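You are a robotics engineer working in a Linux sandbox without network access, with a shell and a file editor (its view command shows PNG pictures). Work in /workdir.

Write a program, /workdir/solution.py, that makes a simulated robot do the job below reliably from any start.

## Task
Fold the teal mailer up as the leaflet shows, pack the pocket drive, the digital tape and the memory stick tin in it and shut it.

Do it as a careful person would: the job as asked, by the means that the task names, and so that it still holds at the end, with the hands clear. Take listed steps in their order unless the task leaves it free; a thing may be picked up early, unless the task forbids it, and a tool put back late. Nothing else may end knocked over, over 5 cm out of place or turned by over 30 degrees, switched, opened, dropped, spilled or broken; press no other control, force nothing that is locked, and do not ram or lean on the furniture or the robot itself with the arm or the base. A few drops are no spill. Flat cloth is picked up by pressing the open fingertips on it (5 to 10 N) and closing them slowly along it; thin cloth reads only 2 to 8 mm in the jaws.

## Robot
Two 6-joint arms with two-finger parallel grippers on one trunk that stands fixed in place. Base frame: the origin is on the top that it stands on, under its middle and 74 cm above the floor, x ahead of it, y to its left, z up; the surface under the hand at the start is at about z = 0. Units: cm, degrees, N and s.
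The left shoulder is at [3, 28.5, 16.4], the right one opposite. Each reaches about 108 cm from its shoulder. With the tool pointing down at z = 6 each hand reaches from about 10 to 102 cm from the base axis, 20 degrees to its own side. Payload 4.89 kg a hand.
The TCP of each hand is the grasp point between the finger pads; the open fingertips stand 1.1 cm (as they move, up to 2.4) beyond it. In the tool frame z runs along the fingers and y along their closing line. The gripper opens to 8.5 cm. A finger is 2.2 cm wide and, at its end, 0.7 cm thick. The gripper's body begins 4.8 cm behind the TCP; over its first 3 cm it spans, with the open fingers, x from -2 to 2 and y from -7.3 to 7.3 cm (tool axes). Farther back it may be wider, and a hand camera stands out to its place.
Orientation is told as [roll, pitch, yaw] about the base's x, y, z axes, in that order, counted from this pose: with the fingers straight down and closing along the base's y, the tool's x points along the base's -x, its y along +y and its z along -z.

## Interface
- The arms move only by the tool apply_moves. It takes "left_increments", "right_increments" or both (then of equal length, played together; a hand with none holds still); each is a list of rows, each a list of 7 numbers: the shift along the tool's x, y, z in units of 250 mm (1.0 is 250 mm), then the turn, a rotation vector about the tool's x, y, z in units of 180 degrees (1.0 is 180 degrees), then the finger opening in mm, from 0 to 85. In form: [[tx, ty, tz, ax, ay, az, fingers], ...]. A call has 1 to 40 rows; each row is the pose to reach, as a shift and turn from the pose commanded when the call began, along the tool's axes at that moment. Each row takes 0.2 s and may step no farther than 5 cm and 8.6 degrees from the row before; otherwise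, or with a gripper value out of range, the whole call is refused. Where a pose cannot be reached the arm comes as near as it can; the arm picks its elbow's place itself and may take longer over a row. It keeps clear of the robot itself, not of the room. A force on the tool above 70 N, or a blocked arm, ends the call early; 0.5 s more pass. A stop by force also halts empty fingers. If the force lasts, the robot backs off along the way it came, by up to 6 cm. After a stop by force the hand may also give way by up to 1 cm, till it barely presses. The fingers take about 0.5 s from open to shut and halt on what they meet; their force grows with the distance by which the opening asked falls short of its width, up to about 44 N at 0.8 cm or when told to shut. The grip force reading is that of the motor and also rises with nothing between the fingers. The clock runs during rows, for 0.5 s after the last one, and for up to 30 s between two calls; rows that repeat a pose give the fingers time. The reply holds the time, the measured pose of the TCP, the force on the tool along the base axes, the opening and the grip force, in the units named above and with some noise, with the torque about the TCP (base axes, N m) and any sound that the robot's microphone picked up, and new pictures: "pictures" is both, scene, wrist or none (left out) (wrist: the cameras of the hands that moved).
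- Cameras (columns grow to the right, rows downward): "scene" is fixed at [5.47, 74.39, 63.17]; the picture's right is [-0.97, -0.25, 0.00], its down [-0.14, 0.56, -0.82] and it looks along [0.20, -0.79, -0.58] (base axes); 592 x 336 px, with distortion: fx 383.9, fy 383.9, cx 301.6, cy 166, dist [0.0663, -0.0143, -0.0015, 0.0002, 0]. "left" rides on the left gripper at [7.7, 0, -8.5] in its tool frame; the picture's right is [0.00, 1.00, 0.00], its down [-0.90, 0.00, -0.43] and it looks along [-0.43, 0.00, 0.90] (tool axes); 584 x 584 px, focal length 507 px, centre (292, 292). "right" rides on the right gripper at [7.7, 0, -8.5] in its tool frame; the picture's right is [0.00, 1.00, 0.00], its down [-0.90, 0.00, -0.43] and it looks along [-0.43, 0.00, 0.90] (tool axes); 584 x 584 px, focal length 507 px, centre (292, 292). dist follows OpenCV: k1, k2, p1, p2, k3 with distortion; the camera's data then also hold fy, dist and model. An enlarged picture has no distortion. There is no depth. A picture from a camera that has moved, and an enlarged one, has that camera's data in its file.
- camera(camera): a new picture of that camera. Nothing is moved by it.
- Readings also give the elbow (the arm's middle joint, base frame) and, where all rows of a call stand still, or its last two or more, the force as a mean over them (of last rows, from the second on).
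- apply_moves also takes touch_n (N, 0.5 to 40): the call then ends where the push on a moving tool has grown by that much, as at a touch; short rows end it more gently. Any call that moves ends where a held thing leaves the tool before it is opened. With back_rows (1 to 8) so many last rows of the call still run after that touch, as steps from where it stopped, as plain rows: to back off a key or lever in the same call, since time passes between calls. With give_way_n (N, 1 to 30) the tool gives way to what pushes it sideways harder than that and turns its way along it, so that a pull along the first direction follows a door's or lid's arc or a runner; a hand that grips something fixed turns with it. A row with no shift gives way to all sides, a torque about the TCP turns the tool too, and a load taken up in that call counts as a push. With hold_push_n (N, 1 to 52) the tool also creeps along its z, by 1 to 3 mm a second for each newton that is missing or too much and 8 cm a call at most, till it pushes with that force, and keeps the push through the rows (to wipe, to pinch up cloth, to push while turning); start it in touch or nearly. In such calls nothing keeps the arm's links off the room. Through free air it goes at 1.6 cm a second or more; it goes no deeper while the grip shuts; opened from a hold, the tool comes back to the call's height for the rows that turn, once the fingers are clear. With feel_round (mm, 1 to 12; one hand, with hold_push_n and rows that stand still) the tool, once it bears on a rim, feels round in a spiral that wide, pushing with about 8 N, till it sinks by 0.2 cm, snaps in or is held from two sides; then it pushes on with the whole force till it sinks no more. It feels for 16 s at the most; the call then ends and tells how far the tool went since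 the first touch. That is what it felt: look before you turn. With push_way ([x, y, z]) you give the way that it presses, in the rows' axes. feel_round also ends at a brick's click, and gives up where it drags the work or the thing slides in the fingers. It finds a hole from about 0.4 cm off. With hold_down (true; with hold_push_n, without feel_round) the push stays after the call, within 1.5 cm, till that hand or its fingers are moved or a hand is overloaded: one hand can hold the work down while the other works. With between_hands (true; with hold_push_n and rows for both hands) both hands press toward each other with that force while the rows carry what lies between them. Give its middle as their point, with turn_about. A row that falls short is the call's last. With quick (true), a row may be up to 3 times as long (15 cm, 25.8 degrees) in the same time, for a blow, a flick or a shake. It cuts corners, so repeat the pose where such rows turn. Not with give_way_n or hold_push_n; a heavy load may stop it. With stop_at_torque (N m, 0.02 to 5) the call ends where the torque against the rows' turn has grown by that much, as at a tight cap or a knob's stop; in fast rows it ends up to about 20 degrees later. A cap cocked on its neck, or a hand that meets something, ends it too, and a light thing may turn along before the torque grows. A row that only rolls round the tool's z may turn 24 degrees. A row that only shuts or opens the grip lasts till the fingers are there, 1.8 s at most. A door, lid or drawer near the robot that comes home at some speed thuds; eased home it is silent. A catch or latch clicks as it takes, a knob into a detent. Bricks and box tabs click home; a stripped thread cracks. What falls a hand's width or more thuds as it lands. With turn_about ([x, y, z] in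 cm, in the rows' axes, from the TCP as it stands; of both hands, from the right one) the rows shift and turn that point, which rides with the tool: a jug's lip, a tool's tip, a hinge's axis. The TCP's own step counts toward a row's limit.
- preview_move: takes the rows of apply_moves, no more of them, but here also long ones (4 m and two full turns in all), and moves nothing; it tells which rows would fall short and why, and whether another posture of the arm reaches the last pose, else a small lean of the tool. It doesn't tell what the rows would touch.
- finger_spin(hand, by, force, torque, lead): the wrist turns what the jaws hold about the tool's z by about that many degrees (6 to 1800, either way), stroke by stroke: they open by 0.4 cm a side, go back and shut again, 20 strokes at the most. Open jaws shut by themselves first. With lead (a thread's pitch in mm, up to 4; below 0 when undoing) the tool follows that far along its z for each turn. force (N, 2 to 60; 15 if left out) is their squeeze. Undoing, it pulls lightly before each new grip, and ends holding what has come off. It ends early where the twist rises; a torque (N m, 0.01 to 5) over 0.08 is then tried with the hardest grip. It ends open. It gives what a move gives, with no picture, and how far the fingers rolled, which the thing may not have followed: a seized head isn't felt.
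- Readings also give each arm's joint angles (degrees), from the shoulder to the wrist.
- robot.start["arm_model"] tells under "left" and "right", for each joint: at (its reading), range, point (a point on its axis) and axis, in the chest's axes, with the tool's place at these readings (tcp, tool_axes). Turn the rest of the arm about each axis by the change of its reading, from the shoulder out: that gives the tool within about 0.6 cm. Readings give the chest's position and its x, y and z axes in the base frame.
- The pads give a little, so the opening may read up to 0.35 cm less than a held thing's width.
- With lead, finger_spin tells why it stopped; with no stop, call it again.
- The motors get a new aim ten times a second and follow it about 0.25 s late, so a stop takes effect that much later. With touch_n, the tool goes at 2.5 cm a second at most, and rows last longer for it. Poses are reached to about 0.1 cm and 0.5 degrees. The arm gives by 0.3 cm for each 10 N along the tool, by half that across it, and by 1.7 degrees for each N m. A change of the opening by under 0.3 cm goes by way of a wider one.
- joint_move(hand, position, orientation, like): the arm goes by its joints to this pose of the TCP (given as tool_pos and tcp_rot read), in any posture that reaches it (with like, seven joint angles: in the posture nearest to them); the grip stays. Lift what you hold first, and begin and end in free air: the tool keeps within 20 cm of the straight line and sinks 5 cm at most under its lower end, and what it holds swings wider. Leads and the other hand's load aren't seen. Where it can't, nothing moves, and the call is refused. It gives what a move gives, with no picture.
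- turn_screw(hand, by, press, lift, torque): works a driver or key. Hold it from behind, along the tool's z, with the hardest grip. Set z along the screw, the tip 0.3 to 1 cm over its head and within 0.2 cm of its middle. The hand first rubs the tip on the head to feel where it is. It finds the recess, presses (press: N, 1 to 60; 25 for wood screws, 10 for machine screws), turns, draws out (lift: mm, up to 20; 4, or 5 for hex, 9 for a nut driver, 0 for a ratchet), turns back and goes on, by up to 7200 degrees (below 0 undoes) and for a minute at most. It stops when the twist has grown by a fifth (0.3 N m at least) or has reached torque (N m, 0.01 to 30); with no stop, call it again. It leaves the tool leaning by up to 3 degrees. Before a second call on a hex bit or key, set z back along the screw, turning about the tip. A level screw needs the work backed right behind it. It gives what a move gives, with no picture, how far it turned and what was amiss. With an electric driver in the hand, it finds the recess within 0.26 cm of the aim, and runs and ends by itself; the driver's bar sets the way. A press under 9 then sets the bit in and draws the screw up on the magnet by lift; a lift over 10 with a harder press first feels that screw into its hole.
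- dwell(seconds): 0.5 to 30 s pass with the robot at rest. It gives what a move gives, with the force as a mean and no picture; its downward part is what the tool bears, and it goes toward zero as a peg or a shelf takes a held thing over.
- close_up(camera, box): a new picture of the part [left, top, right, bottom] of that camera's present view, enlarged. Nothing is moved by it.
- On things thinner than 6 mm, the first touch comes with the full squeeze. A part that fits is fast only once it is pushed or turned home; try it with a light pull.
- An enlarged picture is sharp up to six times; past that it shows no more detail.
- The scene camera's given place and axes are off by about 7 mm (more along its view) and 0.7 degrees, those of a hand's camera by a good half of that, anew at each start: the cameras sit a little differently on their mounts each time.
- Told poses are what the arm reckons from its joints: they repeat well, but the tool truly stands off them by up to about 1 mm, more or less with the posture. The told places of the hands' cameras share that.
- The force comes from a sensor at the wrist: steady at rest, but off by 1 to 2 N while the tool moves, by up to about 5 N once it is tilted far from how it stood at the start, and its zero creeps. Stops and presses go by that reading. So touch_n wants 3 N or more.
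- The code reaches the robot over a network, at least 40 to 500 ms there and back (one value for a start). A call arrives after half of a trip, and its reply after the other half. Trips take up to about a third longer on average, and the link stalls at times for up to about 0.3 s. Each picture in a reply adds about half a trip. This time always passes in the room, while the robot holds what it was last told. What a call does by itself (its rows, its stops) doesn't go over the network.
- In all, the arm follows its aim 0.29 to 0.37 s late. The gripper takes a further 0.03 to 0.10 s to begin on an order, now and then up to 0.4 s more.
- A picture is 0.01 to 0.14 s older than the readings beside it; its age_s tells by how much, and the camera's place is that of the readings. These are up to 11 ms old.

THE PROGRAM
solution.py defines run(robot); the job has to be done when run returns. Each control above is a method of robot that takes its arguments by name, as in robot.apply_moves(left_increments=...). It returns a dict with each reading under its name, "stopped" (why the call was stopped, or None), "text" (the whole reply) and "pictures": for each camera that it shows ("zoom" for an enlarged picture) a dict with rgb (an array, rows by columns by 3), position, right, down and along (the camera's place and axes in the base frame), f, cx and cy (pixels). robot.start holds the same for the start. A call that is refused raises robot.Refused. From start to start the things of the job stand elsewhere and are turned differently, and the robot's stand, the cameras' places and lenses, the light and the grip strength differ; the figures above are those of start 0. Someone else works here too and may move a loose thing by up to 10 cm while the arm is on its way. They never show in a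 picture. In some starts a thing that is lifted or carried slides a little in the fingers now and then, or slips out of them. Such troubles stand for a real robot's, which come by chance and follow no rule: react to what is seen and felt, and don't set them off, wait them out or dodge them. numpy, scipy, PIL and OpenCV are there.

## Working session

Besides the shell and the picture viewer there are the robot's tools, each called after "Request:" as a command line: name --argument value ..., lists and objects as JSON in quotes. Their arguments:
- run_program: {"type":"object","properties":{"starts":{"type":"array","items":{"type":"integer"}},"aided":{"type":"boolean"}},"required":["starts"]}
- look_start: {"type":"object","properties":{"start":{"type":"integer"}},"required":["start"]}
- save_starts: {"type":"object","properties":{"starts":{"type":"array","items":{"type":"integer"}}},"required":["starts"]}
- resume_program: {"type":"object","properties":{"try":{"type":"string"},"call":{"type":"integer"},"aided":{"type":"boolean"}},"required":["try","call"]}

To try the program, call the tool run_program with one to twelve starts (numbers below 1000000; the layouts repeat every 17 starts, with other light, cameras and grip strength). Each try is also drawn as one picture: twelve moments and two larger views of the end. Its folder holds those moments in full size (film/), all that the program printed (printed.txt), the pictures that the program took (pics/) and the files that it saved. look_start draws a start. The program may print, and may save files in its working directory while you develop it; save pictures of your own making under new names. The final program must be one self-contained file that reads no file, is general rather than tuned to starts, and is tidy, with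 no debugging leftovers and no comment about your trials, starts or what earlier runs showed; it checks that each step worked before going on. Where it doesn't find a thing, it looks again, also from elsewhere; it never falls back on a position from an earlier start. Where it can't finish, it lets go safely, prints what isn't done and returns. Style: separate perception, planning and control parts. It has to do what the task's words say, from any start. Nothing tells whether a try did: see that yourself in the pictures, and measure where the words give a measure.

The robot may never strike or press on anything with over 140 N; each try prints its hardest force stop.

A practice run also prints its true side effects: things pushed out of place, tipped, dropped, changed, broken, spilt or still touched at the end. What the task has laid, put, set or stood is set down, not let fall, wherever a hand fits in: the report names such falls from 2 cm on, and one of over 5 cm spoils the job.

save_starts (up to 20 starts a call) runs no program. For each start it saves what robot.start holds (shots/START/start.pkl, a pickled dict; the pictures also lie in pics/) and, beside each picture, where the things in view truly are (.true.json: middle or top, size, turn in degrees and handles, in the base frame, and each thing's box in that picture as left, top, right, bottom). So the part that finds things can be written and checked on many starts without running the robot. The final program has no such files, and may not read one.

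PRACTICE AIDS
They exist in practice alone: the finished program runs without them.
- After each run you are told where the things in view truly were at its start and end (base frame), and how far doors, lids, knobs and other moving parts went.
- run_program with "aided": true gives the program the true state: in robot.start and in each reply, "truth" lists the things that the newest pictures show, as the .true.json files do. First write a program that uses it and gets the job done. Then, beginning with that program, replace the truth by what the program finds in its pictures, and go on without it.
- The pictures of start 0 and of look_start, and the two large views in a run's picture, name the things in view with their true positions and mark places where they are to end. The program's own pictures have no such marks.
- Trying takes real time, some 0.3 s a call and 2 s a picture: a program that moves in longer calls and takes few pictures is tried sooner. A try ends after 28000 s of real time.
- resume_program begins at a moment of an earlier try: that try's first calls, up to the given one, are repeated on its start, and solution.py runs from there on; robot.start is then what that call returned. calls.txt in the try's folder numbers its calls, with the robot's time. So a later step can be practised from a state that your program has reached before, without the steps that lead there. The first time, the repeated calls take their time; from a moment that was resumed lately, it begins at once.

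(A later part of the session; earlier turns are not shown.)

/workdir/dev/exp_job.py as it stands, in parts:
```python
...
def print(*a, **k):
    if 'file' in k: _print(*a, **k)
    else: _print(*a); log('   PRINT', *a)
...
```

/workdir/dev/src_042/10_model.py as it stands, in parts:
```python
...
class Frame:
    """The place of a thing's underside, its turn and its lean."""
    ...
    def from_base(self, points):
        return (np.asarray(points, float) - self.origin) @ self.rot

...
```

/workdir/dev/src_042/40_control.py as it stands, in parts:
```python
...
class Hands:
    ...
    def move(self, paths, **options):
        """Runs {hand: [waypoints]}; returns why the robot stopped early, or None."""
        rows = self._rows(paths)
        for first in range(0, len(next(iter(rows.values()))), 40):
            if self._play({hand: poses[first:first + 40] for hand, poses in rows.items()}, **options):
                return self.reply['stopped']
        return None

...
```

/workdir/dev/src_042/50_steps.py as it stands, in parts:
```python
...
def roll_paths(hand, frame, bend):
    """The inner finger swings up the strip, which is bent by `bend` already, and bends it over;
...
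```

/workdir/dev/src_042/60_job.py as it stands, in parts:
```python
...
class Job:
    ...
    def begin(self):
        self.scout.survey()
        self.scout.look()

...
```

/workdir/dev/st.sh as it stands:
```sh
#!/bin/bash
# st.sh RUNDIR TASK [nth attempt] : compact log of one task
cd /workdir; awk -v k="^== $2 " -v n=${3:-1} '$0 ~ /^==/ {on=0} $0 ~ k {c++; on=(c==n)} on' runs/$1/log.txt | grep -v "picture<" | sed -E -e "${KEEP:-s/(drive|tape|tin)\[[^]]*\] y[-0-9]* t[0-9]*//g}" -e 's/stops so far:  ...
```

```bash
cd /workdir && grep -n "passed its limit" runs/04[012]*/log.txt | cut -c1-330; cat dev/hooks.py | head -80
```

```text
runs/040_start132/log.txt:170:141 knead<roll_side 394.4 lf(0 0 2) R(8.3 0.1 3.71) g3.51 f(0 1 8) stops so far: 1, the hardest at 74 N stopped in row 5 (right hand): the force on the tool passed its limit at 74 N (the readings are from after the | M[31.5, 11.6, 0.2] y-89 t0 rt=88 ri=68
runs/040_start42/log.txt:385:315 fold_wing<fold 880.9 lf(-4 -3 2) R(8.4 4.3 14.52) g0.00 f(2 2 2) stops so far: 1, the hardest at 78 N stopped in row 20 (right hand): the force on the tool passed its limit at 78 N (the readings are from after th | M[29.3, -11.1, 0.2] y-86 t1 L=22 T=26 lt=92 li=88 rt=94 rw=12 drive[29.5, -10.5, 1
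runs/041_start59/log.txt:186:153 knead<roll_side 460.1 lf(0 -1 2) R(8.6 -0.9 6.16) g4.24 f(-2 0 2) stops so far: 1, the hardest at 70 N stopped in row 2 (left hand): the force on the tool passed its limit at 70 N (the readings are from after the  | M[39.1, 0.0, 0.2] y-92 t0 rfe=88 ro=84 rt=8 ri=109
runs/042_start166/log.txt:172:143 knead<roll_side 356.3 R(9.2 -0.7 3.37) g1.61 f(0 0 0) stops so far: 1, the hardest at 70 N stopped in row 2 (left hand): the force on the tool passed its limit at 70 N (the readings are from after the  | M[31.1, 12.0, 0.2] y-91 t0 rt=41 ri=128
runs/042_start166/log.txt:199:166 knead<roll_side 396.3 R(10.1 -0.8 6.65) g3.08 f(1 0 2) stops so far: 2, the hardest at 72 N stopped in row 2 (right hand): the force on the tool passed its limit at 72 N (the readings are from after the | M[31.2, 13.0, 0.2] y-91 t0 rfe=90 rbe=85 ro=40 rt=57 ri=64
runs/042_start166/log.txt:227:190 knead<roll_side 436.4 R(10.4 -0.8 6.40) g2.97 f(2 0 0) stops so far: 3, the hardest at 77 N stopped in row 2 (right hand): the force on the tool passed its limit at 77 N (the readings are from after the | M[31.3, 14.6, 0.2] y-91 t0 F=87 rfe=92 rbe=87 ro=37 rt=115 ri=-1
runs/042_start166/log.txt:264:221 knead<roll_side 495.6 lf(2 0 4) R(10.2 -0.9 5.02) g4.36 f(-4 0 2) stops so far: 4, the hardest at 77 N stopped in row 2 (left hand): the force on the tool passed its limit at 70 N (the readings are from after the  | M[31.0, 13.1, 0.2] y-90 t0 rfe=90 rbe=89 ro=89 rt=89 ri=77
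runs/042_start61/log.txt:205:170 knead<roll_side 436.3 R(9.2 -0.8 3.34) g1.48 f(2 0 0) stops so far: 1, the hardest at 70 N stopped in row 2 (left hand): the force on the tool passed its limit at 70 N (the readings are from after the  | rt=46 ri=126
runs/042_start61/log.txt:232:193 knead<roll_side 475.6 R(9.0 -0.7 6.95) g3.04 f(1 1 8) stops so far: 2, the hardest at 72 N stopped in row 2 (right hand): the force on the tool passed its limit at 72 N (the readings are from after the | M[37.0, -10.8, 0.2] y-90 t0 rfe=91 rbe=93 ro=50 rt=57 ri=61
runs/042_start61/log.txt:260:217 knead<roll_side 515.7 R(10.9 -0.9 6.17) g3.00 f(1 0 1) stops so far: 3, the hardest at 78 N stopped in row 2 (right hand): the force on the tool passed its limit at 78 N (the readings are from after the | M[37.2, -9.0, 0.2] y-90 t0 rfe=87 rbe=83 ro=34 rt=110 ri=4
runs/042_start61/log.txt:288:241 knead<roll_side 555.8 lf(0 0 4) R(10.9 -0.6 6.39) g2.92 f(3 0 3) stops so far: 4, the hardest at 79 N stopped in row 2 (right hand): the force on the tool passed its limit at 79 N (the readings are from after the | M[37.3, -6.1, 0.2] y-91 t0 rfe=87 rbe=84 ro=35 rt=115 ri=-4
# ---------------- dev hooks ----------------
import json as _json, sys as _sys, pickle as _pickle
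np.set_printoptions(suppress=True, linewidth=200)
LOG = open('log.txt', 'w')
def log(*a):
    print(*a, file=LOG); LOG.flush()
SH = {'front wall':'F','back wall':'B','lid':'L','tuck flap':'T','left front ear':'lfe','right front ear':'rfe','left back ear':'lbe','right back ear':'rbe','left outer wall':'lo','left wall top':'lt','left inner wall':'li','right outer wall':'ro','right wall top':'rt','right inner wall':'ri','left lid wing':'lw','right lid wing':'rw'}
TRUTH = {}
SHOWN = {}
def note_truth(r):
    for t in r.get('truth') or []: TRUTH[t['name']] = t
    s = []
    names = [t['name'] for t in r.get('truth') or []]
    if 'teal mailer' in names:
        m = TRUTH['teal mailer']; v = (tuple(m['centre']), m['yaw'], m['tilt'])
        if SHOWN.get('M') != v: s.append(f"M{m['centre']} y{m['yaw']:.0f} t{m['tilt']}"); SHOWN['M'] = v
    for k, v in SH.items():
        if 'teal mailer ' + k in names:
            a = TRUTH['teal mailer ' + k]['now']
            if abs(a - SHOWN.get(v, 0)) >= 1.5: s.append(f"{v}={a:.0f}"); SHOWN[v] = a
    for k in ('pocket drive', 'digital tape', 'memory stick tin'):
        if k in names:
            m = TRUTH[k]; v = (tuple(m['centre']), m['yaw'], m['tilt'])
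            if SHOWN.get(k) != v: s.append(f"{k.split()[-1]}{m['centre']} y{m['yaw']:.0f} t{m['tilt']}"); SHOWN[k] = v
    return ' '.join(s)
def true_frame():
    m = TRUTH['teal mailer']
    return Frame(m['centre'][0], m['centre'][1], m['yaw'])
class Spy:
    """Wraps the robot: logs each call; with PEEK adds a scene picture (for the truth)."""
    def __init__(s, robot, peek):
        s._r = robot; s.start = robot.start; s.Refused = robot.Refused; s.peek = peek; s.n = 0
        log('start', note_truth(robot.start))
    def __getattr__(s, name):
        f = getattr(s._r, name)
        def call(**kw):
            if name == 'apply_moves' and s.peek and 'pictures' not in kw: kw['pictures'] = s.peek
            r = f(**kw); s.n += 1
            fr = _sys._getframe(1); where = []
            while fr and len(where) < 2:
                if fr.f_code.co_name not in ('move', '_play', 'call', '<dictcomp>', '<listcomp>', 'go'): where.append(fr.f_code.co_name)
                fr = fr.f_back
            tru = note_truth(r)
            txt = f"{s.n} {'<'.join(where)} {r.get('t')}"
            if name in ('apply_moves', 'dwell'):
                F = true_frame() if 'teal mailer' in TRUTH else FRAME[0]
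                for h in HANDS:
                    if h + '_increments' in kw or np.linalg.norm(r[h + '_contact_force']) > 2:
                        p = Pose.from_reading(r[h + '_tool_pos'], r[h + '_tcp_rot'], 0)
                        txt += f" {h[0].upper() if h + '_increments' in kw else h[0]}"
                        if h + '_increments' in kw: txt += "(%.1f %.1f %.2f) g%.2f " % (*F.from_base(p.tip), r[h + '_grip_width'])
                        txt += "f(%.0f %.0f %.0f)" % tuple(np.array(r[h + '_contact_force']) @ F.rot + 0.0)
                extra = [l for l in r['text'].split('\n') if not l.startswith(('t:', 'left_', 'right_', 'chest', 'left joints', 'right joints', 'pictures', 'truth')) and 'mean' not in l]
                txt += ' ' + ' '.join(e[:110] for e in extra)
            log(txt.replace('-0 ', '0 ').replace('-0)', '0)'), '|', tru)
            if name == 'camera' and kw['camera'] != 'scene':
                _pickle.dump({'pic': r['pictures'][kw['camera']], 'hand': kw['camera'], 'truth': dict(TRUTH), 'tag': TAG[0], 'mount': MOUNTS[0][kw['camera']].copy(), 'reply': {k: v for k, v in LAST[0].items() if k not in ('pictures', 'truth')}}, open(f'view{s.n:03d}.pkl', 'wb'))
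            if name in ('apply_moves', 'dwell'): LAST[0] = r
            return r
        return call
TAG = ['']; MOUNTS = [{h: np.zeros(6) for h in HANDS}]; FRAME = [BASE]; LAST = [{}]
def zoom(robot, P, half=50):
    pic = SCENE[0] = SCENE[0] or robot.camera(camera='scene')['pictures']['scene']
    d = np.array(P) - np.array(pic['position']); z = d @ np.array(pic['along'])
    x = pic['cx'] + pic['f'] * (d @ np.array(pic['right'])) / z; y = pic['cy'] + pic['f'] * (d @ np.array(pic['down'])) / z
    return robot.close_up(camera='scene', box=[max(0, int(x - half * 1.4)), max(0, int(y - half)), min(592, int(x + half * 1.4)), min(336, int(y + half))])
SCENE = [None]

def begin(robot, peek='scene'):
    robot = Spy(robot, peek); H = Hands(robot); LAST[0] = robot.start
    SCENE[0] = robot.camera(camera='scene')['pictures']['scene']
    for h in HANDS:
        if robot.start[h + '_grip_force'] > 10 or H.width(h) < 0.15: H.aim[h].grip = 0
        if np.linalg.norm(H.force(h)) > 2.5: H.reply = dict(H.reply, stopped=None); H._note_aim(h, H.aim[h], True)
    return robot, H, true_frame()
```

```bash
cd /workdir && for r in 042_start45 042_start46 042_start48 042_start60; do W=170 dev/st.sh $r 6 | grep -A14 "roll_side" | head -16; echo; done
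```

```text
148 roll_side lf(-6 -4 29) R(9.3 -0.8 9.21) g6.63 f(0 0 1) | M[38.5, -1.4] y-96 F=88 B=82 rfe=89 rbe=89 ro=86 rt=11 ri=62
149 knead lf(-6 -4 29) R(9.3 -0.8 7.25) g7.04 f(-1 0 2) | ri=83
150 knead lf(-6 -4 29) R(9.2 -0.8 5.91) g6.56 f(0 0 2) | ri=101
151 knead lf(-5 -4 29) R(8.3 -0.9 5.83) g4.32 f(-3 -2 11) | M[38.6, -1.4] y-96 rbe=97 rt=7 ri=111
152 knead lf(-5 -4 29) R(8.2 -0.9 5.62) g3.81 f(-10 -6 34) | B=84 rbe=99 ro=89 rt=-1 ri=122
153 knead lf(-5 -4 29) R(8.9 -0.9 3.56) g2.11 f(-4 -1 1) STOP2 held thing l | rbe=90 ro=90 rt=29 ri=132
154 knead lf(-5 -3 29) R(9.1 -0.9 3.43) g2.18 f(-6 1 4) | rt=31
155 knead lf(-4 -3 28) R(9.3 -0.9 2.98) g1.33 f(-3 0 1) STOP2 held thing l | M[38.5, -1.5] y-96 rt=50 ri=124
156 knead lf(-4 -3 28) R(9.4 -0.9 2.91) g1.19 f(-4 0 0) STOP1 held thing l | rt=53
157 knead lf(-3 -3 28) R(9.5 -0.8 2.91) g1.19 f(-5 0 2) | 
158 knead lf(-3 -3 28) R(9.6 -0.3 2.52) g1.43 f(-4 -2 2) | M[38.6, -1.5] y-96 rt=55
159 knead lf(-3 -3 29) R(9.7 -0.2 1.43) g1.39 f(-4 0 2) | ri=122
160 grip lf(-2 -3 28) R(9.5 -0.2 1.39) g0.92 f(-6 -1 1) | M[38.6, -1.6] y-96 rt=59 ri=120
161 knead lf(-1 -5 31) R(9.5 -0.1 0.75) g0.92 f(-2 -1 22) | rt=80 ri=100
162 press_down lf(-1 -5 31) R(9.5 -0.1 0.63) g0.95 f(2 -7 44) heard: click, click | rt=92 ri=89
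--

135 roll_side lf(-7 -4 30) R(9.0 -0.7 9.15) g6.63 f(1 0 1) | B=83 rfe=90 rbe=90 ro=90 rt=11 ri=57
136 knead lf(-7 -4 30) R(9.0 -0.7 7.22) g7.07 f(0 0 2) | ro=88 ri=81
137 knead lf(-6 -4 30) R(8.8 -0.7 5.93) g6.60 f(-1 0 2) | ri=98
138 knead lf(-7 -4 30) R(8.1 -0.7 5.44) g4.21 f(0 1 2) | ri=114
139 knead lf(-6 -4 30) R(8.4 -0.8 4.36) g3.41 f(-2 0 1) STOP2 held thing l | rt=8 ri=132
140 knead lf(-6 -4 30) R(8.5 -0.7 4.27) g2.91 f(2 -1 3) | ro=90 ri=136
141 knead lf(-6 -4 30) R(8.9 -0.6 3.65) g2.21 f(0 1 8) | rt=27 ri=131
142 knead lf(-6 -4 30) R(9.3 -0.6 3.17) g1.35 f(-1 0 8) | rt=48 ri=125
143 knead lf(-6 -4 30) R(9.4 0.1 2.46) g1.48 f(-2 0 3) | rt=50
144 knead lf(-6 -3 30) R(9.4 0.1 1.41) g1.48 f(-2 1 3) | rt=52
145 grip lf(-6 -3 30) R(9.5 0.1 1.31) g0.91 f(3 1 4) | rt=58 ri=122
146 knead lf(-5 -3 30) R(9.5 0.2 1.01) g0.91 f(6 -3 29) | rt=61 ri=119
147 press_down lf(-5 -3 29) R(9.5 0.2 0.71) g0.96 f(9 -1 43) heard: click, click | rt=86 ri=95
148 knead lf(-5 -4 30) R(9.5 0.0 0.71) g0.91 f(1 6 1) | M[38.3, -0.4] y-97
149 grip lf(-4 -4 30) R(9.4 -0.1 0.96) g1.35 f(1 1 1) | 
--

153 roll_side lf(-6 -4 28) R(9.2 -1.0 9.14) g6.64 f(1 0 1) head pan, tilt: [-3.6, 63.9] | B=84 rfe=89 rbe=89 ro=88 rt=10 ri=61
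154 knead lf(-6 -4 28) R(9.1 -1.0 7.24) g7.04 f(0 0 2) head pan, tilt: [-3.6, 63.9] | rt=12 ri=82
155 knead lf(-6 -4 29) R(9.0 -1.1 5.89) g6.56 f(0 -1 2) head pan, tilt: [-3.6, 63.9] | M[38.7, -1.6] y-96 ri=100
156 knead lf(-5 -3 28) R(8.3 -1.1 5.33) g4.16 f(0 -1 2) head pan, tilt: [-3.6, 63.9] | rt=10 ri=116
157 knead lf(-5 -3 28) R(8.6 -1.1 4.22) g3.08 f(-1 -1 2) head pan, tilt: [-3.6, 63.9] | ri=135
158 knead lf(-6 -4 29) R(8.9 -1.0 3.55) g2.12 f(-2 0 -2) head pan, tilt: [-3.6, 63.9] STOP2 held thing l | ro=90 rt=29 ri=132
159 knead lf(-6 -4 29) R(9.0 -1.0 3.49) g2.08 f(-4 1 1) head pan, tilt: [-3.6, 63.9] | 
160 knead lf(-6 -4 29) R(9.3 -1.0 3.18) g1.28 f(-6 1 5) head pan, tilt: [-3.6, 63.9] | rt=48 ri=125
161 knead lf(-4 -3 29) R(9.4 -0.4 2.61) g1.48 f(-4 -3 2) head pan, tilt: [-3.6, 63.9] | M[38.7, -1.7] y-96 rt=52 ri=124
162 knead lf(-4 -3 29) R(9.4 -0.3 1.48) g1.48 f(-3 -1 3) head pan, tilt: [-3.6, 63.9] | 
163 grip lf(-4 -3 29) R(9.5 -0.3 1.40) g0.92 f(-3 -1 1) head pan, tilt: [-3.6, 63.9] | rt=58 ri=121
164 knead lf(-4 -3 28) R(9.5 -0.2 1.02) g0.92 f(0 -5 27) head pan, tilt: [-3.6, 63.9] | rt=62 ri=118
165 press_down lf(-4 -3 28) R(9.5 -0.2 0.73) g0.96 f(2 -6 43) head pan, tilt: [-3.6, 63.9] heard: click, click | rt=87 ri=94
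166 knead lf(-1 -3 28) R(9.6 -0.2 0.75) g0.96 f(-5 5 0) head pan, tilt: [-3.6, 63.9] | M[38.6, -1.7] y-97
167 grip lf(-1 -4 29) R(9.5 -0.3 0.80) g1.36 f(0 0 1) head pan, tilt: [-3.6, 63.9] | M[38.6, -1.8] y-97
--

147 roll_side lf(-7 -1 29) R(8.9 -1.1 9.13) g6.55 f(1 0 0) | M[28.3, -6.3] y-65 rbe=90 ro=90 rt=9 ri=60
148 knead lf(-7 -1 29) R(8.9 -1.1 7.28) g7.08 f(-1 0 2) | ro=88 rt=12 ri=80
149 knead lf(-7 -1 29) R(8.8 -1.1 5.93) g6.60 f(-1 0 2) | ri=98
150 knead lf(-7 -1 29) R(8.1 -1.2 5.33) g4.20 f(0 0 2) | ri=113
151 knead lf(-6 0 28) R(8.4 -1.1 4.45) g3.07 f(1 0 -3) STOP2 held thing l | M[28.3, -6.4] y-65 ro=90 rt=8 ri=133
152 knead lf(-6 -1 28) R(8.3 -1.1 4.45) g3.12 f(6 -4 4) | 
153 knead lf(-7 -1 29) R(8.9 -1.0 3.84) g2.16 f(3 -2 11) | M[28.3, -6.3] y-65 rt=24
154 knead lf(-6 -1 28) R(9.3 -0.9 3.29) g1.25 f(-1 1 5) | rt=50 ri=123
155 knead lf(-5 0 28) R(9.2 -0.3 2.47) g1.63 f(-2 -1 0) | rt=44 ri=127
156 knead lf(-3 0 27) R(9.2 -0.2 1.80) g1.51 f(0 -1 -5) STOP2 held thing l | rt=49 ri=124
157 knead lf(-5 0 28) R(9.3 -0.2 1.64) g1.44 f(-1 0 3) | 
158 grip lf(-5 0 28) R(9.5 -0.3 1.52) g0.91 f(5 2 2) | rt=57 ri=122
159 knead lf(-5 0 28) R(9.5 -0.2 1.05) g0.91 f(8 -2 27) | rt=60 ri=119
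160 press_down lf(-5 0 28) R(9.5 -0.2 0.76) g0.96 f(7 -6 43) heard: click, click | rt=83 ri=97
161 knead lf(-6 -2 29) R(9.5 -0.2 0.81) g0.96 f(8 5 -1) | M[28.1, -6.4] y-66 rt=84
--
```

```bash
cd /workdir && cat dev/exp_job.py; cat dev/build.sh; cat dev/ed.py; ls runs/042_start61 | head -30; ls runs/042_start61/pics | sed -n 160,180p
```

```text
PEEK = 'scene'
STATE = None      # path of a state file to resume from
STOP = 99
ATTEMPTS = 3; TASK_ATTEMPTS = 4
import traceback as _tb, time as _time
def _short(k): return {'front':'F','back':'B','lid':'L','tuck':'T'}.get(k) or ''.join(w[0] for w in k.split())
def _wrap(cls, name, after):
    f = getattr(cls, name) if not isinstance(cls, dict) else cls[name]
    def call(*a, **k):
        t = _time.process_time(); r = f(*a, **k); after(r, _time.process_time() - t, *a); return r
    if isinstance(cls, dict): cls[name] = call
    else: setattr(cls, name, call)
def _looked(r, t, s, *a):
    m = s.seen; txt = ''
    if 'teal mailer' in TRUTH:
        F = true_frame(); txt = 'err (%.2f %.2f) %.1f' % (*F.from_base((*m.frame.xy, 0))[:2], wrap(m.frame.yaw - F.yaw))
    log('   LOOK (%.1f %.1f %.0f)' % (*m.frame.xy, wrap(m.frame.yaw)), txt, 'ag %.2f' % agreement(m, s.views), ' '.join('%s=%.0f' % (_short(k), v) for k, v in m.folds.items()), '%.1fs' % t)
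def _planned(r, t, tb, m, st, *a):
    log('   PLAN', st.name, r[0], '(%.1f %.1f %.0f)' % (*r[1][-1].xy, wrap(r[1][-1].yaw)), '%.1fs' % t)
def _found(r, t, views, name, *a):
    txt = r and '(%.1f %.1f %.1f) %.0f t%.0f' % (*r.origin, r.yaw, np.linalg.norm(r.lean))
    if r and name in TRUTH: txt += ' err (%.2f %.2f)' % tuple(-r.from_base(TRUTH[name]['centre'])[:2])
    log('   ITEM', name, txt, '%.1fs' % t)
_wrap(Job, 'make_room', lambda r, t, j, st, *a: log('   ROOM', [v for v in r if isinstance(v,(str,int))], '%.1f' % room_in_place(j.scout.table, j.scout.mailer, st).max())); _wrap(Scout, 'look', _looked); _wrap(globals(), 'plan_move', _planned); _wrap(globals(), 'find_item', _found); _wrap(globals(), 'measure_item', _found)
_print = print
def print(*a, **k):
    if 'file' in k: _print(*a, **k)
    else: _print(*a); log('   PRINT', *a)
def run(robot):
    robot = Spy(robot, PEEK if robot.start.get('truth') else None); LAST[0] = robot.start
    job = Job(robot); S = job.scout; first = 0
    if STATE:
        d = _pickle.load(open(STATE, 'rb')); first = d['k']; S.mounts = d['mounts']; S.mailer = Mailer(Frame(*d['frame']), d['folds'])
        S.items = {n: f and Frame(*f) for n, f in d['items'].items()}; S.table = Table.__new__(Table); S.table.__dict__.update(d['table'])
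        MOUNTS[0] = S.mounts; S.look()
    MOUNTS[0] = S.mounts
    tasks = job.tasks()
    def staged(k, words, action):
        def call(*a):
            TAG[0] = words; log('==', k, words, 'call', robot.n, 't', job.hands.reply['t'])
            if S.table and k not in done:
                done.add(k); FRAME[0] = S.mailer.frame
                _pickle.dump({'k': k, 'mounts': S.mounts, 'frame': (*S.mailer.frame.xy, S.mailer.frame.yaw), 'folds': S.mailer.folds,
                              'items': {n: f and (*f.xy, f.yaw) for n, f in S.items.items()}, 'table': {a: b.astype('f4') for a, b in S.table.__dict__.items()}}, open(f'state{k:02d}.pkl', 'wb'))
            return action(*a)
        return call
    done = set()
    job.tasks = lambda: [(w, staged(k, w, f), *a) for k, (w, f, *a) in enumerate(tasks)][first:STOP]
    try: job.run()
    except Exception: log(_tb.format_exc()); _print('EXCEPTION', _tb.format_exc().splitlines()[-1])
#!/bin/bash
# build.sh [exp file]: dev build with hooks; no argument = final build
cd /workdir
if [ -z "$1" ]; then cat src/*.py > solution.py; else cat src/*.py dev/hooks.py $1 > solution.py; fi
python -m py_compile solution.py
def sub(path, old, new, count=1):
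    path='/workdir/'+path; s=open(path).read(); assert old in s, (path, old[:60]); open(path,'w').write(s.replace(old,new,count))
def cut(path, start, end, new):
    path='/workdir/'+path; s=open(path).read(); a=s.index(start); b=s.index(end,a+1) if end else len(s); open(path,'w').write(s[:a]+new+s[b:])
M,P,L,C,S,J=('src/%s.py'%n for n in ('10_model','20_perception','30_planning','40_control','50_steps','60_job'))
calls.txt
film
film.png
log.txt
pics
printed.txt
solution.py
state01.pkl
state02.pkl
state03.pkl
state04.pkl
state05.pkl
state06.pkl
view002.pkl
view003.pkl
view005.pkl
view006.pkl
view008.pkl
view009.pkl
view011.pkl
view012.pkl
view017.pkl
view018.pkl
view023.pkl
view024.pkl
view029.pkl
view030.pkl
view032.pkl
view035.pkl
view047.pkl
079_right.png
080_scene.json
080_scene.png
081_right.json
081_right.png
082_scene.json
082_scene.png
083_scene.json
083_scene.png
084_scene.json
084_scene.png
085_scene.json
085_scene.png
086_left.json
086_left.png
087_right.json
087_right.png
088_scene.json
088_scene.png
089_right.json
089_right.png
```

```bash
cd /workdir && cat src/10_model.py
```

```text
"""Fold the teal mailer, pack the drive, the tape and the tin in it, and shut it.

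Parts: model (card and hand geometry), perception, planning, control, and the job's steps.
Lengths are in cm and angles in degrees. The mailer's own axes are u (along its walls,
to the right), v (from the front wall toward the lid) and z, from the middle of its floor.
"""
import collections
import contextlib
import itertools

import cv2
import numpy as np
from scipy import ndimage, optimize, sparse
from scipy.sparse import csgraph
from scipy.spatial.transform import Rotation

# ======================================================================================
# Model
# ======================================================================================

UP = np.array([0.0, 0.0, 1.0])
HANDS = ('left', 'right')
OTHER = {'left': 'right', 'right': 'left'}
SIGN = {'left': -1, 'right': 1}

# The robot.
SHOULDER = {'left': np.array([6.0, 42.0, 16.4]), 'right': np.array([6.0, -42.0, 16.4])}
UPPER_ARM, FOREARM, WRIST_OFFSET, HAND_LENGTH = 42.5, 39.2, 13.4, 26.6
POST = np.array([(0, 0, 2, 4.4), (0, 0, 6, 4.4), (4.6, 0, 11.5, 3.3), (0, 0, 11.5, 3.5), (-5, 0, 11.5, 3.5),
                 (-1, 0, 16, 2.5), (-2, 0, 20, 2.5), (-4, 0, 25, 3), (-6, 0, 30, 3)], float)
ARM_FEET = np.array([(*SHOULDER[hand][:2], z, 7.6) for hand in HANDS for z in (0, 8, 16)])
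TRUNK = np.vstack([POST, ARM_FEET])   # balls: x, y, z, radius
SHOULDER_SWEEPS = np.array([(*SHOULDER[hand], 21.6) for hand in HANDS])
MIDDLE_YAW = {'left': -40, 'right': 40}
TIP = 2.4                    # shut fingertips beyond the TCP
FINGER_HALF_WIDTH = 1.1
PAD = 0.65                   # thickness of a finger's end

# The blank.
CARD = 0.3
FLOOR_U, FLOOR_V = 9.82, 6.15
WALL, WALL_TOP, INNER_WALL, LID, TUCK = 7.1, 0.71, 6.82, 11.97, 6.48
EAR_U, WING_U = 9.5, 8.67

# What goes in, from the bottom of the stack up: length, width, thickness.
ITEMS = {'pocket drive': (10.5, 5.5, 1.6), 'digital tape': (8.0, 5.8, 1.6), 'memory stick tin': (9.5, 4.5, 1.7)}
LABEL_SHARE = (0.705, 0.555)
TRAY_FLOOR = 0.5


class Failure(Exception):
    """A step could not be done."""


def stack_level(name):
    """The height of an item's underside in the box."""
    return CARD + sum(size[2] for size in list(ITEMS.values())[:list(ITEMS).index(name)])


def turn(axis, degrees):
    return Rotation.from_rotvec(np.asarray(axis, float) * np.radians(degrees)).as_matrix()


def heading(degrees):
    return np.array([np.cos(np.radians(degrees)), np.sin(np.radians(degrees))])


def bearing(vector):
    return np.degrees(np.arctan2(vector[1], vector[0]))


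def wrap(degrees, about=0.0):
    return (degrees - about + 180.0) % 360.0 - 180.0 + about


def rectangle(u0, u1, v0, v1):
    return [(u0, v0), (u1, v0), (u1, v1), (u0, v1)]


def make_panels():
    """Each panel's parent, outward direction, crease distance and convex outline when flat."""
    top, lid_end = FLOOR_V + WALL, FLOOR_V + WALL + LID
    tuck = [(8.25, lid_end), (8.25, 29.7), (7.7, 31.1), (6.3, lid_end + TUCK)]
    panels = {
        'floor': (None, (0, 0), 0, rectangle(-FLOOR_U, FLOOR_U, -FLOOR_V, FLOOR_V)),
        'front': ('floor', (0, -1), FLOOR_V, rectangle(-EAR_U, EAR_U, -top, -FLOOR_V)),
        'back': ('floor', (0, 1), FLOOR_V, rectangle(-EAR_U, EAR_U, FLOOR_V, top)),
        'lid': ('back', (0, 1), top, rectangle(-WING_U, WING_U, top, lid_end)),
        'tuck': ('lid', (0, 1), lid_end, tuck + [(-u, v) for u, v in tuck[::-1]]),
    }
    ear = np.array([(EAR_U, 6.45), (15.05, 6.45), (15.05, 11.5), (12.3, 13.0), (EAR_U, 13.0)])
    wing = np.array([(WING_U, 13.5), (11.5, 14.8), (13.3, 16.5), (14.85, 18.7), (14.85, 22.4), (WING_U, 24.6)])
    a, b, c, d = np.cumsum([FLOOR_U, WALL, WALL_TOP, INNER_WALL])
    for side, s in SIGN.items():
        out = (s, 0)
        panels[side + ' front ear'] = ('front', out, EAR_U, ear * (s, -1))
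        panels[side + ' back ear'] = ('back', out, EAR_U, ear * (s, 1))
        panels[side + ' wing'] = ('lid', out, WING_U, wing * (s, 1))
        panels[side + ' outer'] = ('floor', out, a, rectangle(s * a, s * b, -6.2, 6.2))
        panels[side + ' top'] = (side + ' outer', out, b, rectangle(s * b, s * c, -5.85, 5.85))
        panels[side + ' inner'] = (side + ' top', out, c, [(s * c, -5.85), (s * d, -5.6), (s * d, 5.6), (s * c, 5.85)])
    return {name: (parent, np.array([*out, 0.0]), crease, np.array([(u, v, CARD / 2) for u, v in outline]))
            for name, (parent, out, crease, outline) in panels.items()}


PANELS = make_panels()


def panel_placements(folds):
    """Rotation and shift of each panel in the mailer's axes, for the given crease angles."""
    placed = {'floor': (np.eye(3), np.zeros(3))}
    for name, (parent, out, crease, _) in PANELS.items():
        if parent:
            rot, shift = placed[parent]
            fold = turn((out[1], -out[0], 0), folds.get(name, 0.0))
            pivot = out * crease + UP * CARD / 2
            placed[name] = (rot @ fold, shift + rot @ (pivot - fold @ pivot))
    return placed


def attitude(yaw, lean):
    """The axes of a thing that is turned by `yaw`, and whose top then leans by a level vector of degrees."""
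    return turn((-lean[1], lean[0], 0), 1.0) @ turn(UP, yaw)


class Frame:
    """The place of a thing's underside, its turn and its lean."""

    def __init__(self, x, y, yaw, z=0.0, lean=(0, 0)):
        self.origin = np.array([x, y, z], float)
        self.xy, self.yaw, self.z, self.lean = self.origin[:2], float(yaw), float(z), np.array(lean, float)
        self.rot = attitude(yaw, lean)

    def to_base(self, points):
        return np.asarray(points, float) @ self.rot.T + self.origin

    def from_base(self, points):
        return (np.asarray(points, float) - self.origin) @ self.rot

    def shifted(self, u=0.0, v=0.0, z=0.0, turned=0.0):
        x, y, z = self.to_base((u, v, z))
        return Frame(x, y, self.yaw + turned, z, self.lean)

    def same_way_round(self, other):
        return self.shifted(turned=180 * round((other.yaw - self.yaw) / 180))

    def direction(self, uv):
        return self.rot[:2, :2] @ np.asarray(uv, float)


BASE = Frame(0, 0, 0)


def finger_length(opening):
    """How far the fingertips stand beyond the TCP at an opening in mm."""
    return TIP - 5.715 * (0.9954 - np.sqrt(1 - (opening / 114.3 - 0.096) ** 2))


class Pose:
    """A hand's waypoint: where its shut fingertips are, its yaw, the lean of its wrist away
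    from over them (a level vector, in degrees), its opening (mm) and the speed to get there."""

    def __init__(self, tip, yaw, lean=(0, 0), grip=0.0, speed=22.0):
        self.tip = np.array(tip, float)
        self.yaw = float(yaw)
        self.lean = np.array(lean, float)
        self.grip = float(grip)
        self.speed = speed

    @classmethod
    def from_reading(cls, position, rpy, yaw_near):
        rot = Rotation.from_euler('xyz', rpy, degrees=True).as_matrix()
        axis = rot[:, 2]
        lean = axis[:2] / max(np.hypot(*axis[:2]), 1e-9) * np.degrees(np.arccos(min(1.0, axis[2])))
        yaw = bearing((turn((lean[1], -lean[0], 0), 1.0) @ rot)[:, 0])
        return cls(np.array(position) - TIP * axis, wrap(yaw, yaw_near), lean)

    @property
    def rot(self):
        return attitude(self.yaw, self.lean) * [-1.0, 1.0, -1.0]

    @property
    def tcp(self):
        return self.tip - TIP * self.rot[:, 2]

    def but(self, shift=(0, 0, 0), z=None, **changes):
        values = {'tip': self.tip + shift, 'yaw': self.yaw, 'lean': self.lean, 'grip': self.grip, **changes}
        pose = Pose(**values)
        if z is not None:
            pose.tip[2] = z
        return pose

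    def toward(self, goal, part):
        return Pose(self.tip + part * (goal.tip - self.tip), self.yaw + part * (goal.yaw - self.yaw),
                    self.lean + part * (goal.lean - self.lean), goal.grip)


def hand_pose(hand, frame, point, camera, lean=(0, 0), grip=0.0, speed=22.0, contact=(0, 0, 0)):
    """The pose that brings the tool's point `contact` (tool axes, from the shut fingertips) to
    `point`, with the hand's camera on the side `camera`. All directions are in `frame`."""
    yaw = wrap(bearing(-frame.direction(camera)), MIDDLE_YAW[hand])
    pose = Pose(frame.to_base(point), yaw, frame.lean + frame.direction(lean), grip, speed)
    pose.tip = pose.tip - pose.rot @ contact
    return pose


def lookout(hand, xy):
    """Where a hand's fingertips stand while its camera watches a mailer at xy (one place or many)."""
    x, y = np.maximum(xy[..., 0], 26), np.clip(xy[..., 1], -8, 8)
    return np.stack(np.broadcast_arrays(x, y - 20 * SIGN[hand], 42.0), -1)


def watching(hand, xy):
    return Pose(lookout(hand, xy), 90 * SIGN[hand], grip=85)


def on_panel(name, u, v, folds, outside=CARD / 2):
    """Where the blank's point (u, v) on that panel's outer face is, once it is folded so."""
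    rot, shift = panel_placements(folds)[name]
    return rot @ [u, v, CARD / 2 - outside] + shift


WRIST_BALL = 13


def arm_balls(hand, tips, rots, grips):
    """Balls round a hand and its arm for a row of poses, and the angles of its first and last joints."""
    s, count = SIGN[hand], len(tips)
    half, short = np.asarray(grips) / 20, TIP - finger_length(np.asarray(grips))
    fingers = [(0, side * (half + y), short + h, r) for side in (-1, 1)
               for y, h, r in ((0.3, 1.0, 1.3), (0.6, 3.0, 1.5), (1.7, 5.0, 1.9))]
    body = [(0, -4.5 - half / 5, 9.5, 2), (0, 4.5 + half / 5, 9.5, 2), (0, 0, 9.5, 3), (8, 0, 12.4, 2.6),
            (-3.8, 0, 12.5, 2), (0, 0, 14, 4), (0, 0, 20, 4), (0, 0, HAND_LENGTH, 4.5)]
    local = np.array([np.broadcast_arrays(*ball, half)[:4] for ball in fingers + body]).transpose(2, 0, 1)
    centres = tips[:, None] + np.einsum('nij,nkj->nki', rots, local[..., :3] * (1, 1, -1))
    wrist = centres[:, -1] - SHOULDER[hand]
    spread = np.maximum(np.hypot(wrist[:, 0], wrist[:, 1]), WRIST_OFFSET)
    swing = np.arctan2(wrist[:, 1], wrist[:, 0]) - s * np.arcsin(WRIST_OFFSET / spread)
    across = np.stack([-np.sin(swing), np.cos(swing), np.zeros(count)], 1)
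    ahead = np.cross(rots[:, :, 2], across)
    ahead /= np.linalg.norm(ahead, axis=1, keepdims=True)
    knuckle = wrist - 10 * ahead
    cuff = knuckle - s * WRIST_OFFSET * across
    span = np.linalg.norm(cuff, axis=1, keepdims=True)
    along = (span ** 2 + UPPER_ARM ** 2 - FOREARM ** 2) / (2 * span)
    elbow = (along * cuff + np.sqrt(np.maximum(UPPER_ARM ** 2 - along ** 2, 0)) * np.cross(cuff, across)) / span
    arm = np.stack([knuckle, (knuckle + cuff) / 2] + [cuff + part * (elbow - cuff) for part in (0, 0.2, 0.4, 0.6, 0.8, 1)]
                   + [s * 15 * across + part * elbow for part in (1, 0.75, 0.5, 0.25, 0)] + [s * 8 * across], 1)
    radii = np.broadcast_to(np.repeat([5.0, 6.5], [8, 6])[:, None], (count, 14, 1))
    balls = np.concatenate([np.concatenate([centres, local[..., 3:]], 2), np.concatenate([arm + SHOULDER[hand], radii], 2)], 1)
    roll = np.arctan2(np.sum(rots[:, :, 1] * ahead, 1), -np.sum(rots[:, :, 0] * ahead, 1))
    return balls, np.degrees(swing), np.degrees(roll)
```

```bash
cd /workdir && cat > dev/exp_spike.py <<'E'
def run(robot):
    robot, H, F = begin(robot)
    F = Frame(36.9, -10.6, -90.3)
    print(robot.start['text'])
    swing, roll = roll_paths('right', F, 64)
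    H.aim['right'] = roll[-2]
    print([ (p.grip, F.from_base(p.tip).round(2)) for p in roll])
    try: H.move({'right': [roll[-1]]}, pictures='both')
    except Failure as e: print(e)
    print(H.reply['text'])
    robot.camera(camera='left')
E
dev/build.sh dev/exp_spike.py
```

```text
(no output)
```

Request:
resume_program --try "042_start61" --call 169 --aided true

```text
start 61: the program ran to its end; ended at 437 s after 3 calls; force stops 0; side effects: masters is still touched; masters right inner is still touched; picture: runs/043_start61/film.png
truly, at the start (base frame, cm): teal mailer middle [19.5, -13.2, 0.2], turned -55.0 degrees; teal mailer inside top [19.8, -13.0, 0.3], turned -55.0 degrees; digital tape middle [17.4, 25.7, 1.3], turned -91.0 degrees; memory stick tin middle [25.8, 25.6, 1.4], turned -91.0 degrees; leaflet middle [61.1, -14.6, 13.3], turned -93.0 degrees; teal mailer tuck flap middle [42.7, 3.2, 0.2], turned to -0.0 degrees (shut 90.0, open 0.0); orange t-shirt middle [48.0, 38.9, 4.0], its own corners (two of the hem, then the upper outer ends) [[47.6, 30.8, 0.7], [45.7, 38.4, 0.6], [57.8, 40.5, 0.6], [40.7, 32.8, 0.8]], the middle of its top edge [53.3, 48.1, 0.7], 17% lying open; teal mailer right lid wing middle [41.8, -11.4, 0.2], turned to 0.0 degrees (shut 90.0, open 0.0); shirt basket middle [49.0, 38.0, 3.0], turned -90.0 degrees; teal mailer lid middle [35.2, -2.1, 0.2], turned to -0.0 degrees (shut 90.0, open 0.0); teal mailer right back ear middle [34.4, -17.7, 0.2], turned to 0.0 degrees (shut 90.0, open 0.0); teal mailer back wall middle [27.5, -7.6, 0.2], turned to -0.0 degrees (shut 90.0, open 0.0); teal mailer left lid wing middle [28.7, 7.2, 0.2], turned to 0.0 degrees (shut 90.0, open 0.0); teal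 mailer right outer wall middle [27.2, -24.2, 0.2], turned to 0.0 degrees (shut 90.0, open 0.0); teal mailer right wall top middle [29.5, -27.3, 0.2], turned to 0.0 degrees (shut 90.0, open 0.0); teal mailer left back ear middle [20.3, 2.3, 0.2], turned to 0.0 degrees (shut 90.0, open 0.0)
truly, at the end (base frame, cm): teal mailer middle [37.0, -10.3, 0.2], turned -90.0 degrees; pocket drive middle [8.8, 25.8, 1.3], turned -91.0 degrees; teal mailer inside top [37.4, -10.3, 0.3], turned -90.0 degrees; digital tape middle [17.4, 25.7, 1.3], turned -91.0 degrees; teal mailer right inner wall middle [36.9, -19.4, 4.1], turned to 121.0 degrees (shut 90.0, open 0.0); teal mailer right outer wall middle [36.9, -20.1, 3.7], turned to 90.4 degrees (shut 90.0, open 0.0); teal mailer right wall top middle [36.9, -19.8, 7.5], turned to 55.8 degrees (shut 90.0, open 0.0); teal mailer right front ear middle [33.5, -19.8, 3.6], turned to 90.0 degrees (shut 90.0, open 0.0); teal mailer left front ear middle [33.6, -1.0, 3.6], turned to 93.1 degrees (shut 90.0, open 0.0); teal mailer left back ear middle [40.9, -0.5, 3.9], turned to 82.4 degrees (shut 90.0, open 0.0); teal mailer left outer wall middle [37.1, 3.1, 0.2], turned to 0.1 degrees (shut 90.0, open 0.0); teal mailer front wall middle [30.8, -10.3, 3.7], turned to 88.6 degrees (shut 90.0, open 0.0); teal mailer back wall middle [43.6, -10.4, 3.7], turned to 83.3 degrees (shut 90.0, open 0.0); teal mailer right lid wing middle [44.6, -21.7, 13.2], turned to 1.0 degrees (shut 90.0, open 0.0); teal mailer lid middle [44.7, -10.4, 13.2], turned to -0.3 degrees (shut 90.0, open 0.0); teal mailer tuck flap middle [44.4, -10.4, 22.1], turned to 26.1 degrees (shut 90.0, open 0.0)
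truly, parts that move: teal mailer tuck flap turns from 90 (shut) to 0 (open) degrees: -0 at the start, -0 to 68.4 on the way, 26.1 at the end; teal mailer right lid wing turns from 90 (shut) to 0 (open) degrees: 0 at the start, 0 to 1 on the way, 1 at the end; teal mailer lid turns from 90 (shut) to 0 (open) degrees: -0 at the start, -2 to 6.9 on the way, -0.3 at the end; teal mailer right back ear turns from 90 (shut) to 0 (open) degrees: 0 at the start, -42.5 to 143.6 on the way, 89.8 at the end; teal mailer back wall turns from 90 (shut) to 0 (open) degrees: -0 at the start, -0.1 to 152.1 on the way, 83.3 at the end; teal mailer left lid wing turns from 90 (shut) to 0 (open) degrees: 0 at the start, 0 to 1.1 on the way, 0.5 at the end; teal mailer right outer wall turns from 90 (shut) to 0 (open) degrees: 0 at the start, -0.1 to 90.4 on the way, 90.4 at the end; teal mailer right wall top turns from 90 (shut) to 0 (open) degrees: 0 at the start, -0.9 to 55.8 on the way, 55.8 at the end
t: 435.4
left_tool_pos: [36.52, -4.18, 2.64]
left_tcp_rot: [0.4, -0.2, -90.2]
left_contact_force: [-1.1, 5.3, 29.4]
left_still pressing with: 30
left_wrist_torque: [0.26, 0.23, 0.0]
left_grip_width: 0.0
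left_grip_force: 27.8
left_joint angles: [42.6, 23.3, 0.0, 113.6, 137.3, 90.1, -47.6]
left_elbow: [17.9, 30.1, 55.38]
right_tool_pos: [36.21, -19.48, 5.81]
right_tcp_rot: [0.3, 0.1, 0.1]
right_contact_force: [2.4, 3.9, 3.2]
right_wrist_torque: [0.13, 0.02, -0.08]
right_grip_width: 2.08
right_grip_force: 2.7
right_joint angles: [15.7, -1.8, 0.0, 139.2, 137.4, 89.7, 15.6]
right_elbow: [4.5, -41.69, 58.89]
right joints allow a turn about the tool's z of: [160.0, -190.0]
chest position: [0.0, -0.02, 16.41]
chest axes: [[1.0, 0.0, 0.0004], [0.0, 1.0, 0.0], [-0.0004, 0.0, 1.0]]
[(70.30640031835966, array([ 9.05, -0.8 ,  7.22])), (65.26122544780944, array([ 8.91, -0.8 ,  5.89])), (41.65006843499175, array([ 8.19, -0.8 ,  5.34])), (30.504380993941417, array([ 8.44, -0.8 ,  4.18])), (20.431145850693888, array([ 8.95, -0.8 ,  3.27])), (11.534396205422166, array([ 9.39, -0.8 ,  2.78]))]
t: 437.0
left_tool_pos: [36.52, -4.2, 2.64]
left_tcp_rot: [0.4, -0.2, -90.2]
left_contact_force: [-0.7, 5.0, 28.8]
left_still pressing with: 30
left_wrist_torque: [0.25, 0.3, -0.02]
left_grip_width: 0.0
left_grip_force: 28.0
left_joint angles: [42.6, 23.3, 0.0, 113.6, 137.4, 90.1, -47.6]
left_elbow: [17.9, 30.1, 55.38]
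right_tool_pos: [36.15, -19.77, 5.38]
right_tcp_rot: [0.4, 0.0, -0.2]
right_contact_force: [0.7, 2.0, -0.4]
right_wrist_torque: [0.11, -0.02, -0.02]
right_grip_width: 1.2
right_grip_force: 1.8
right_joint angles: [15.1, -1.5, 0.0, 140.0, 138.5, 89.6, 15.3]
right_elbow: [4.71, -41.6, 58.89]
right joints allow a turn about the tool's z of: [160.0, -190.0]
chest position: [0.0, -0.02, 16.41]
chest axes: [[1.0, 0.0, 0.0003], [0.0, 1.0, 0.0], [-0.0003, 0.0, 1.0]]
stopped in row 2 (right hand): the held thing left the tool; the commanded pose is now the measured one
```

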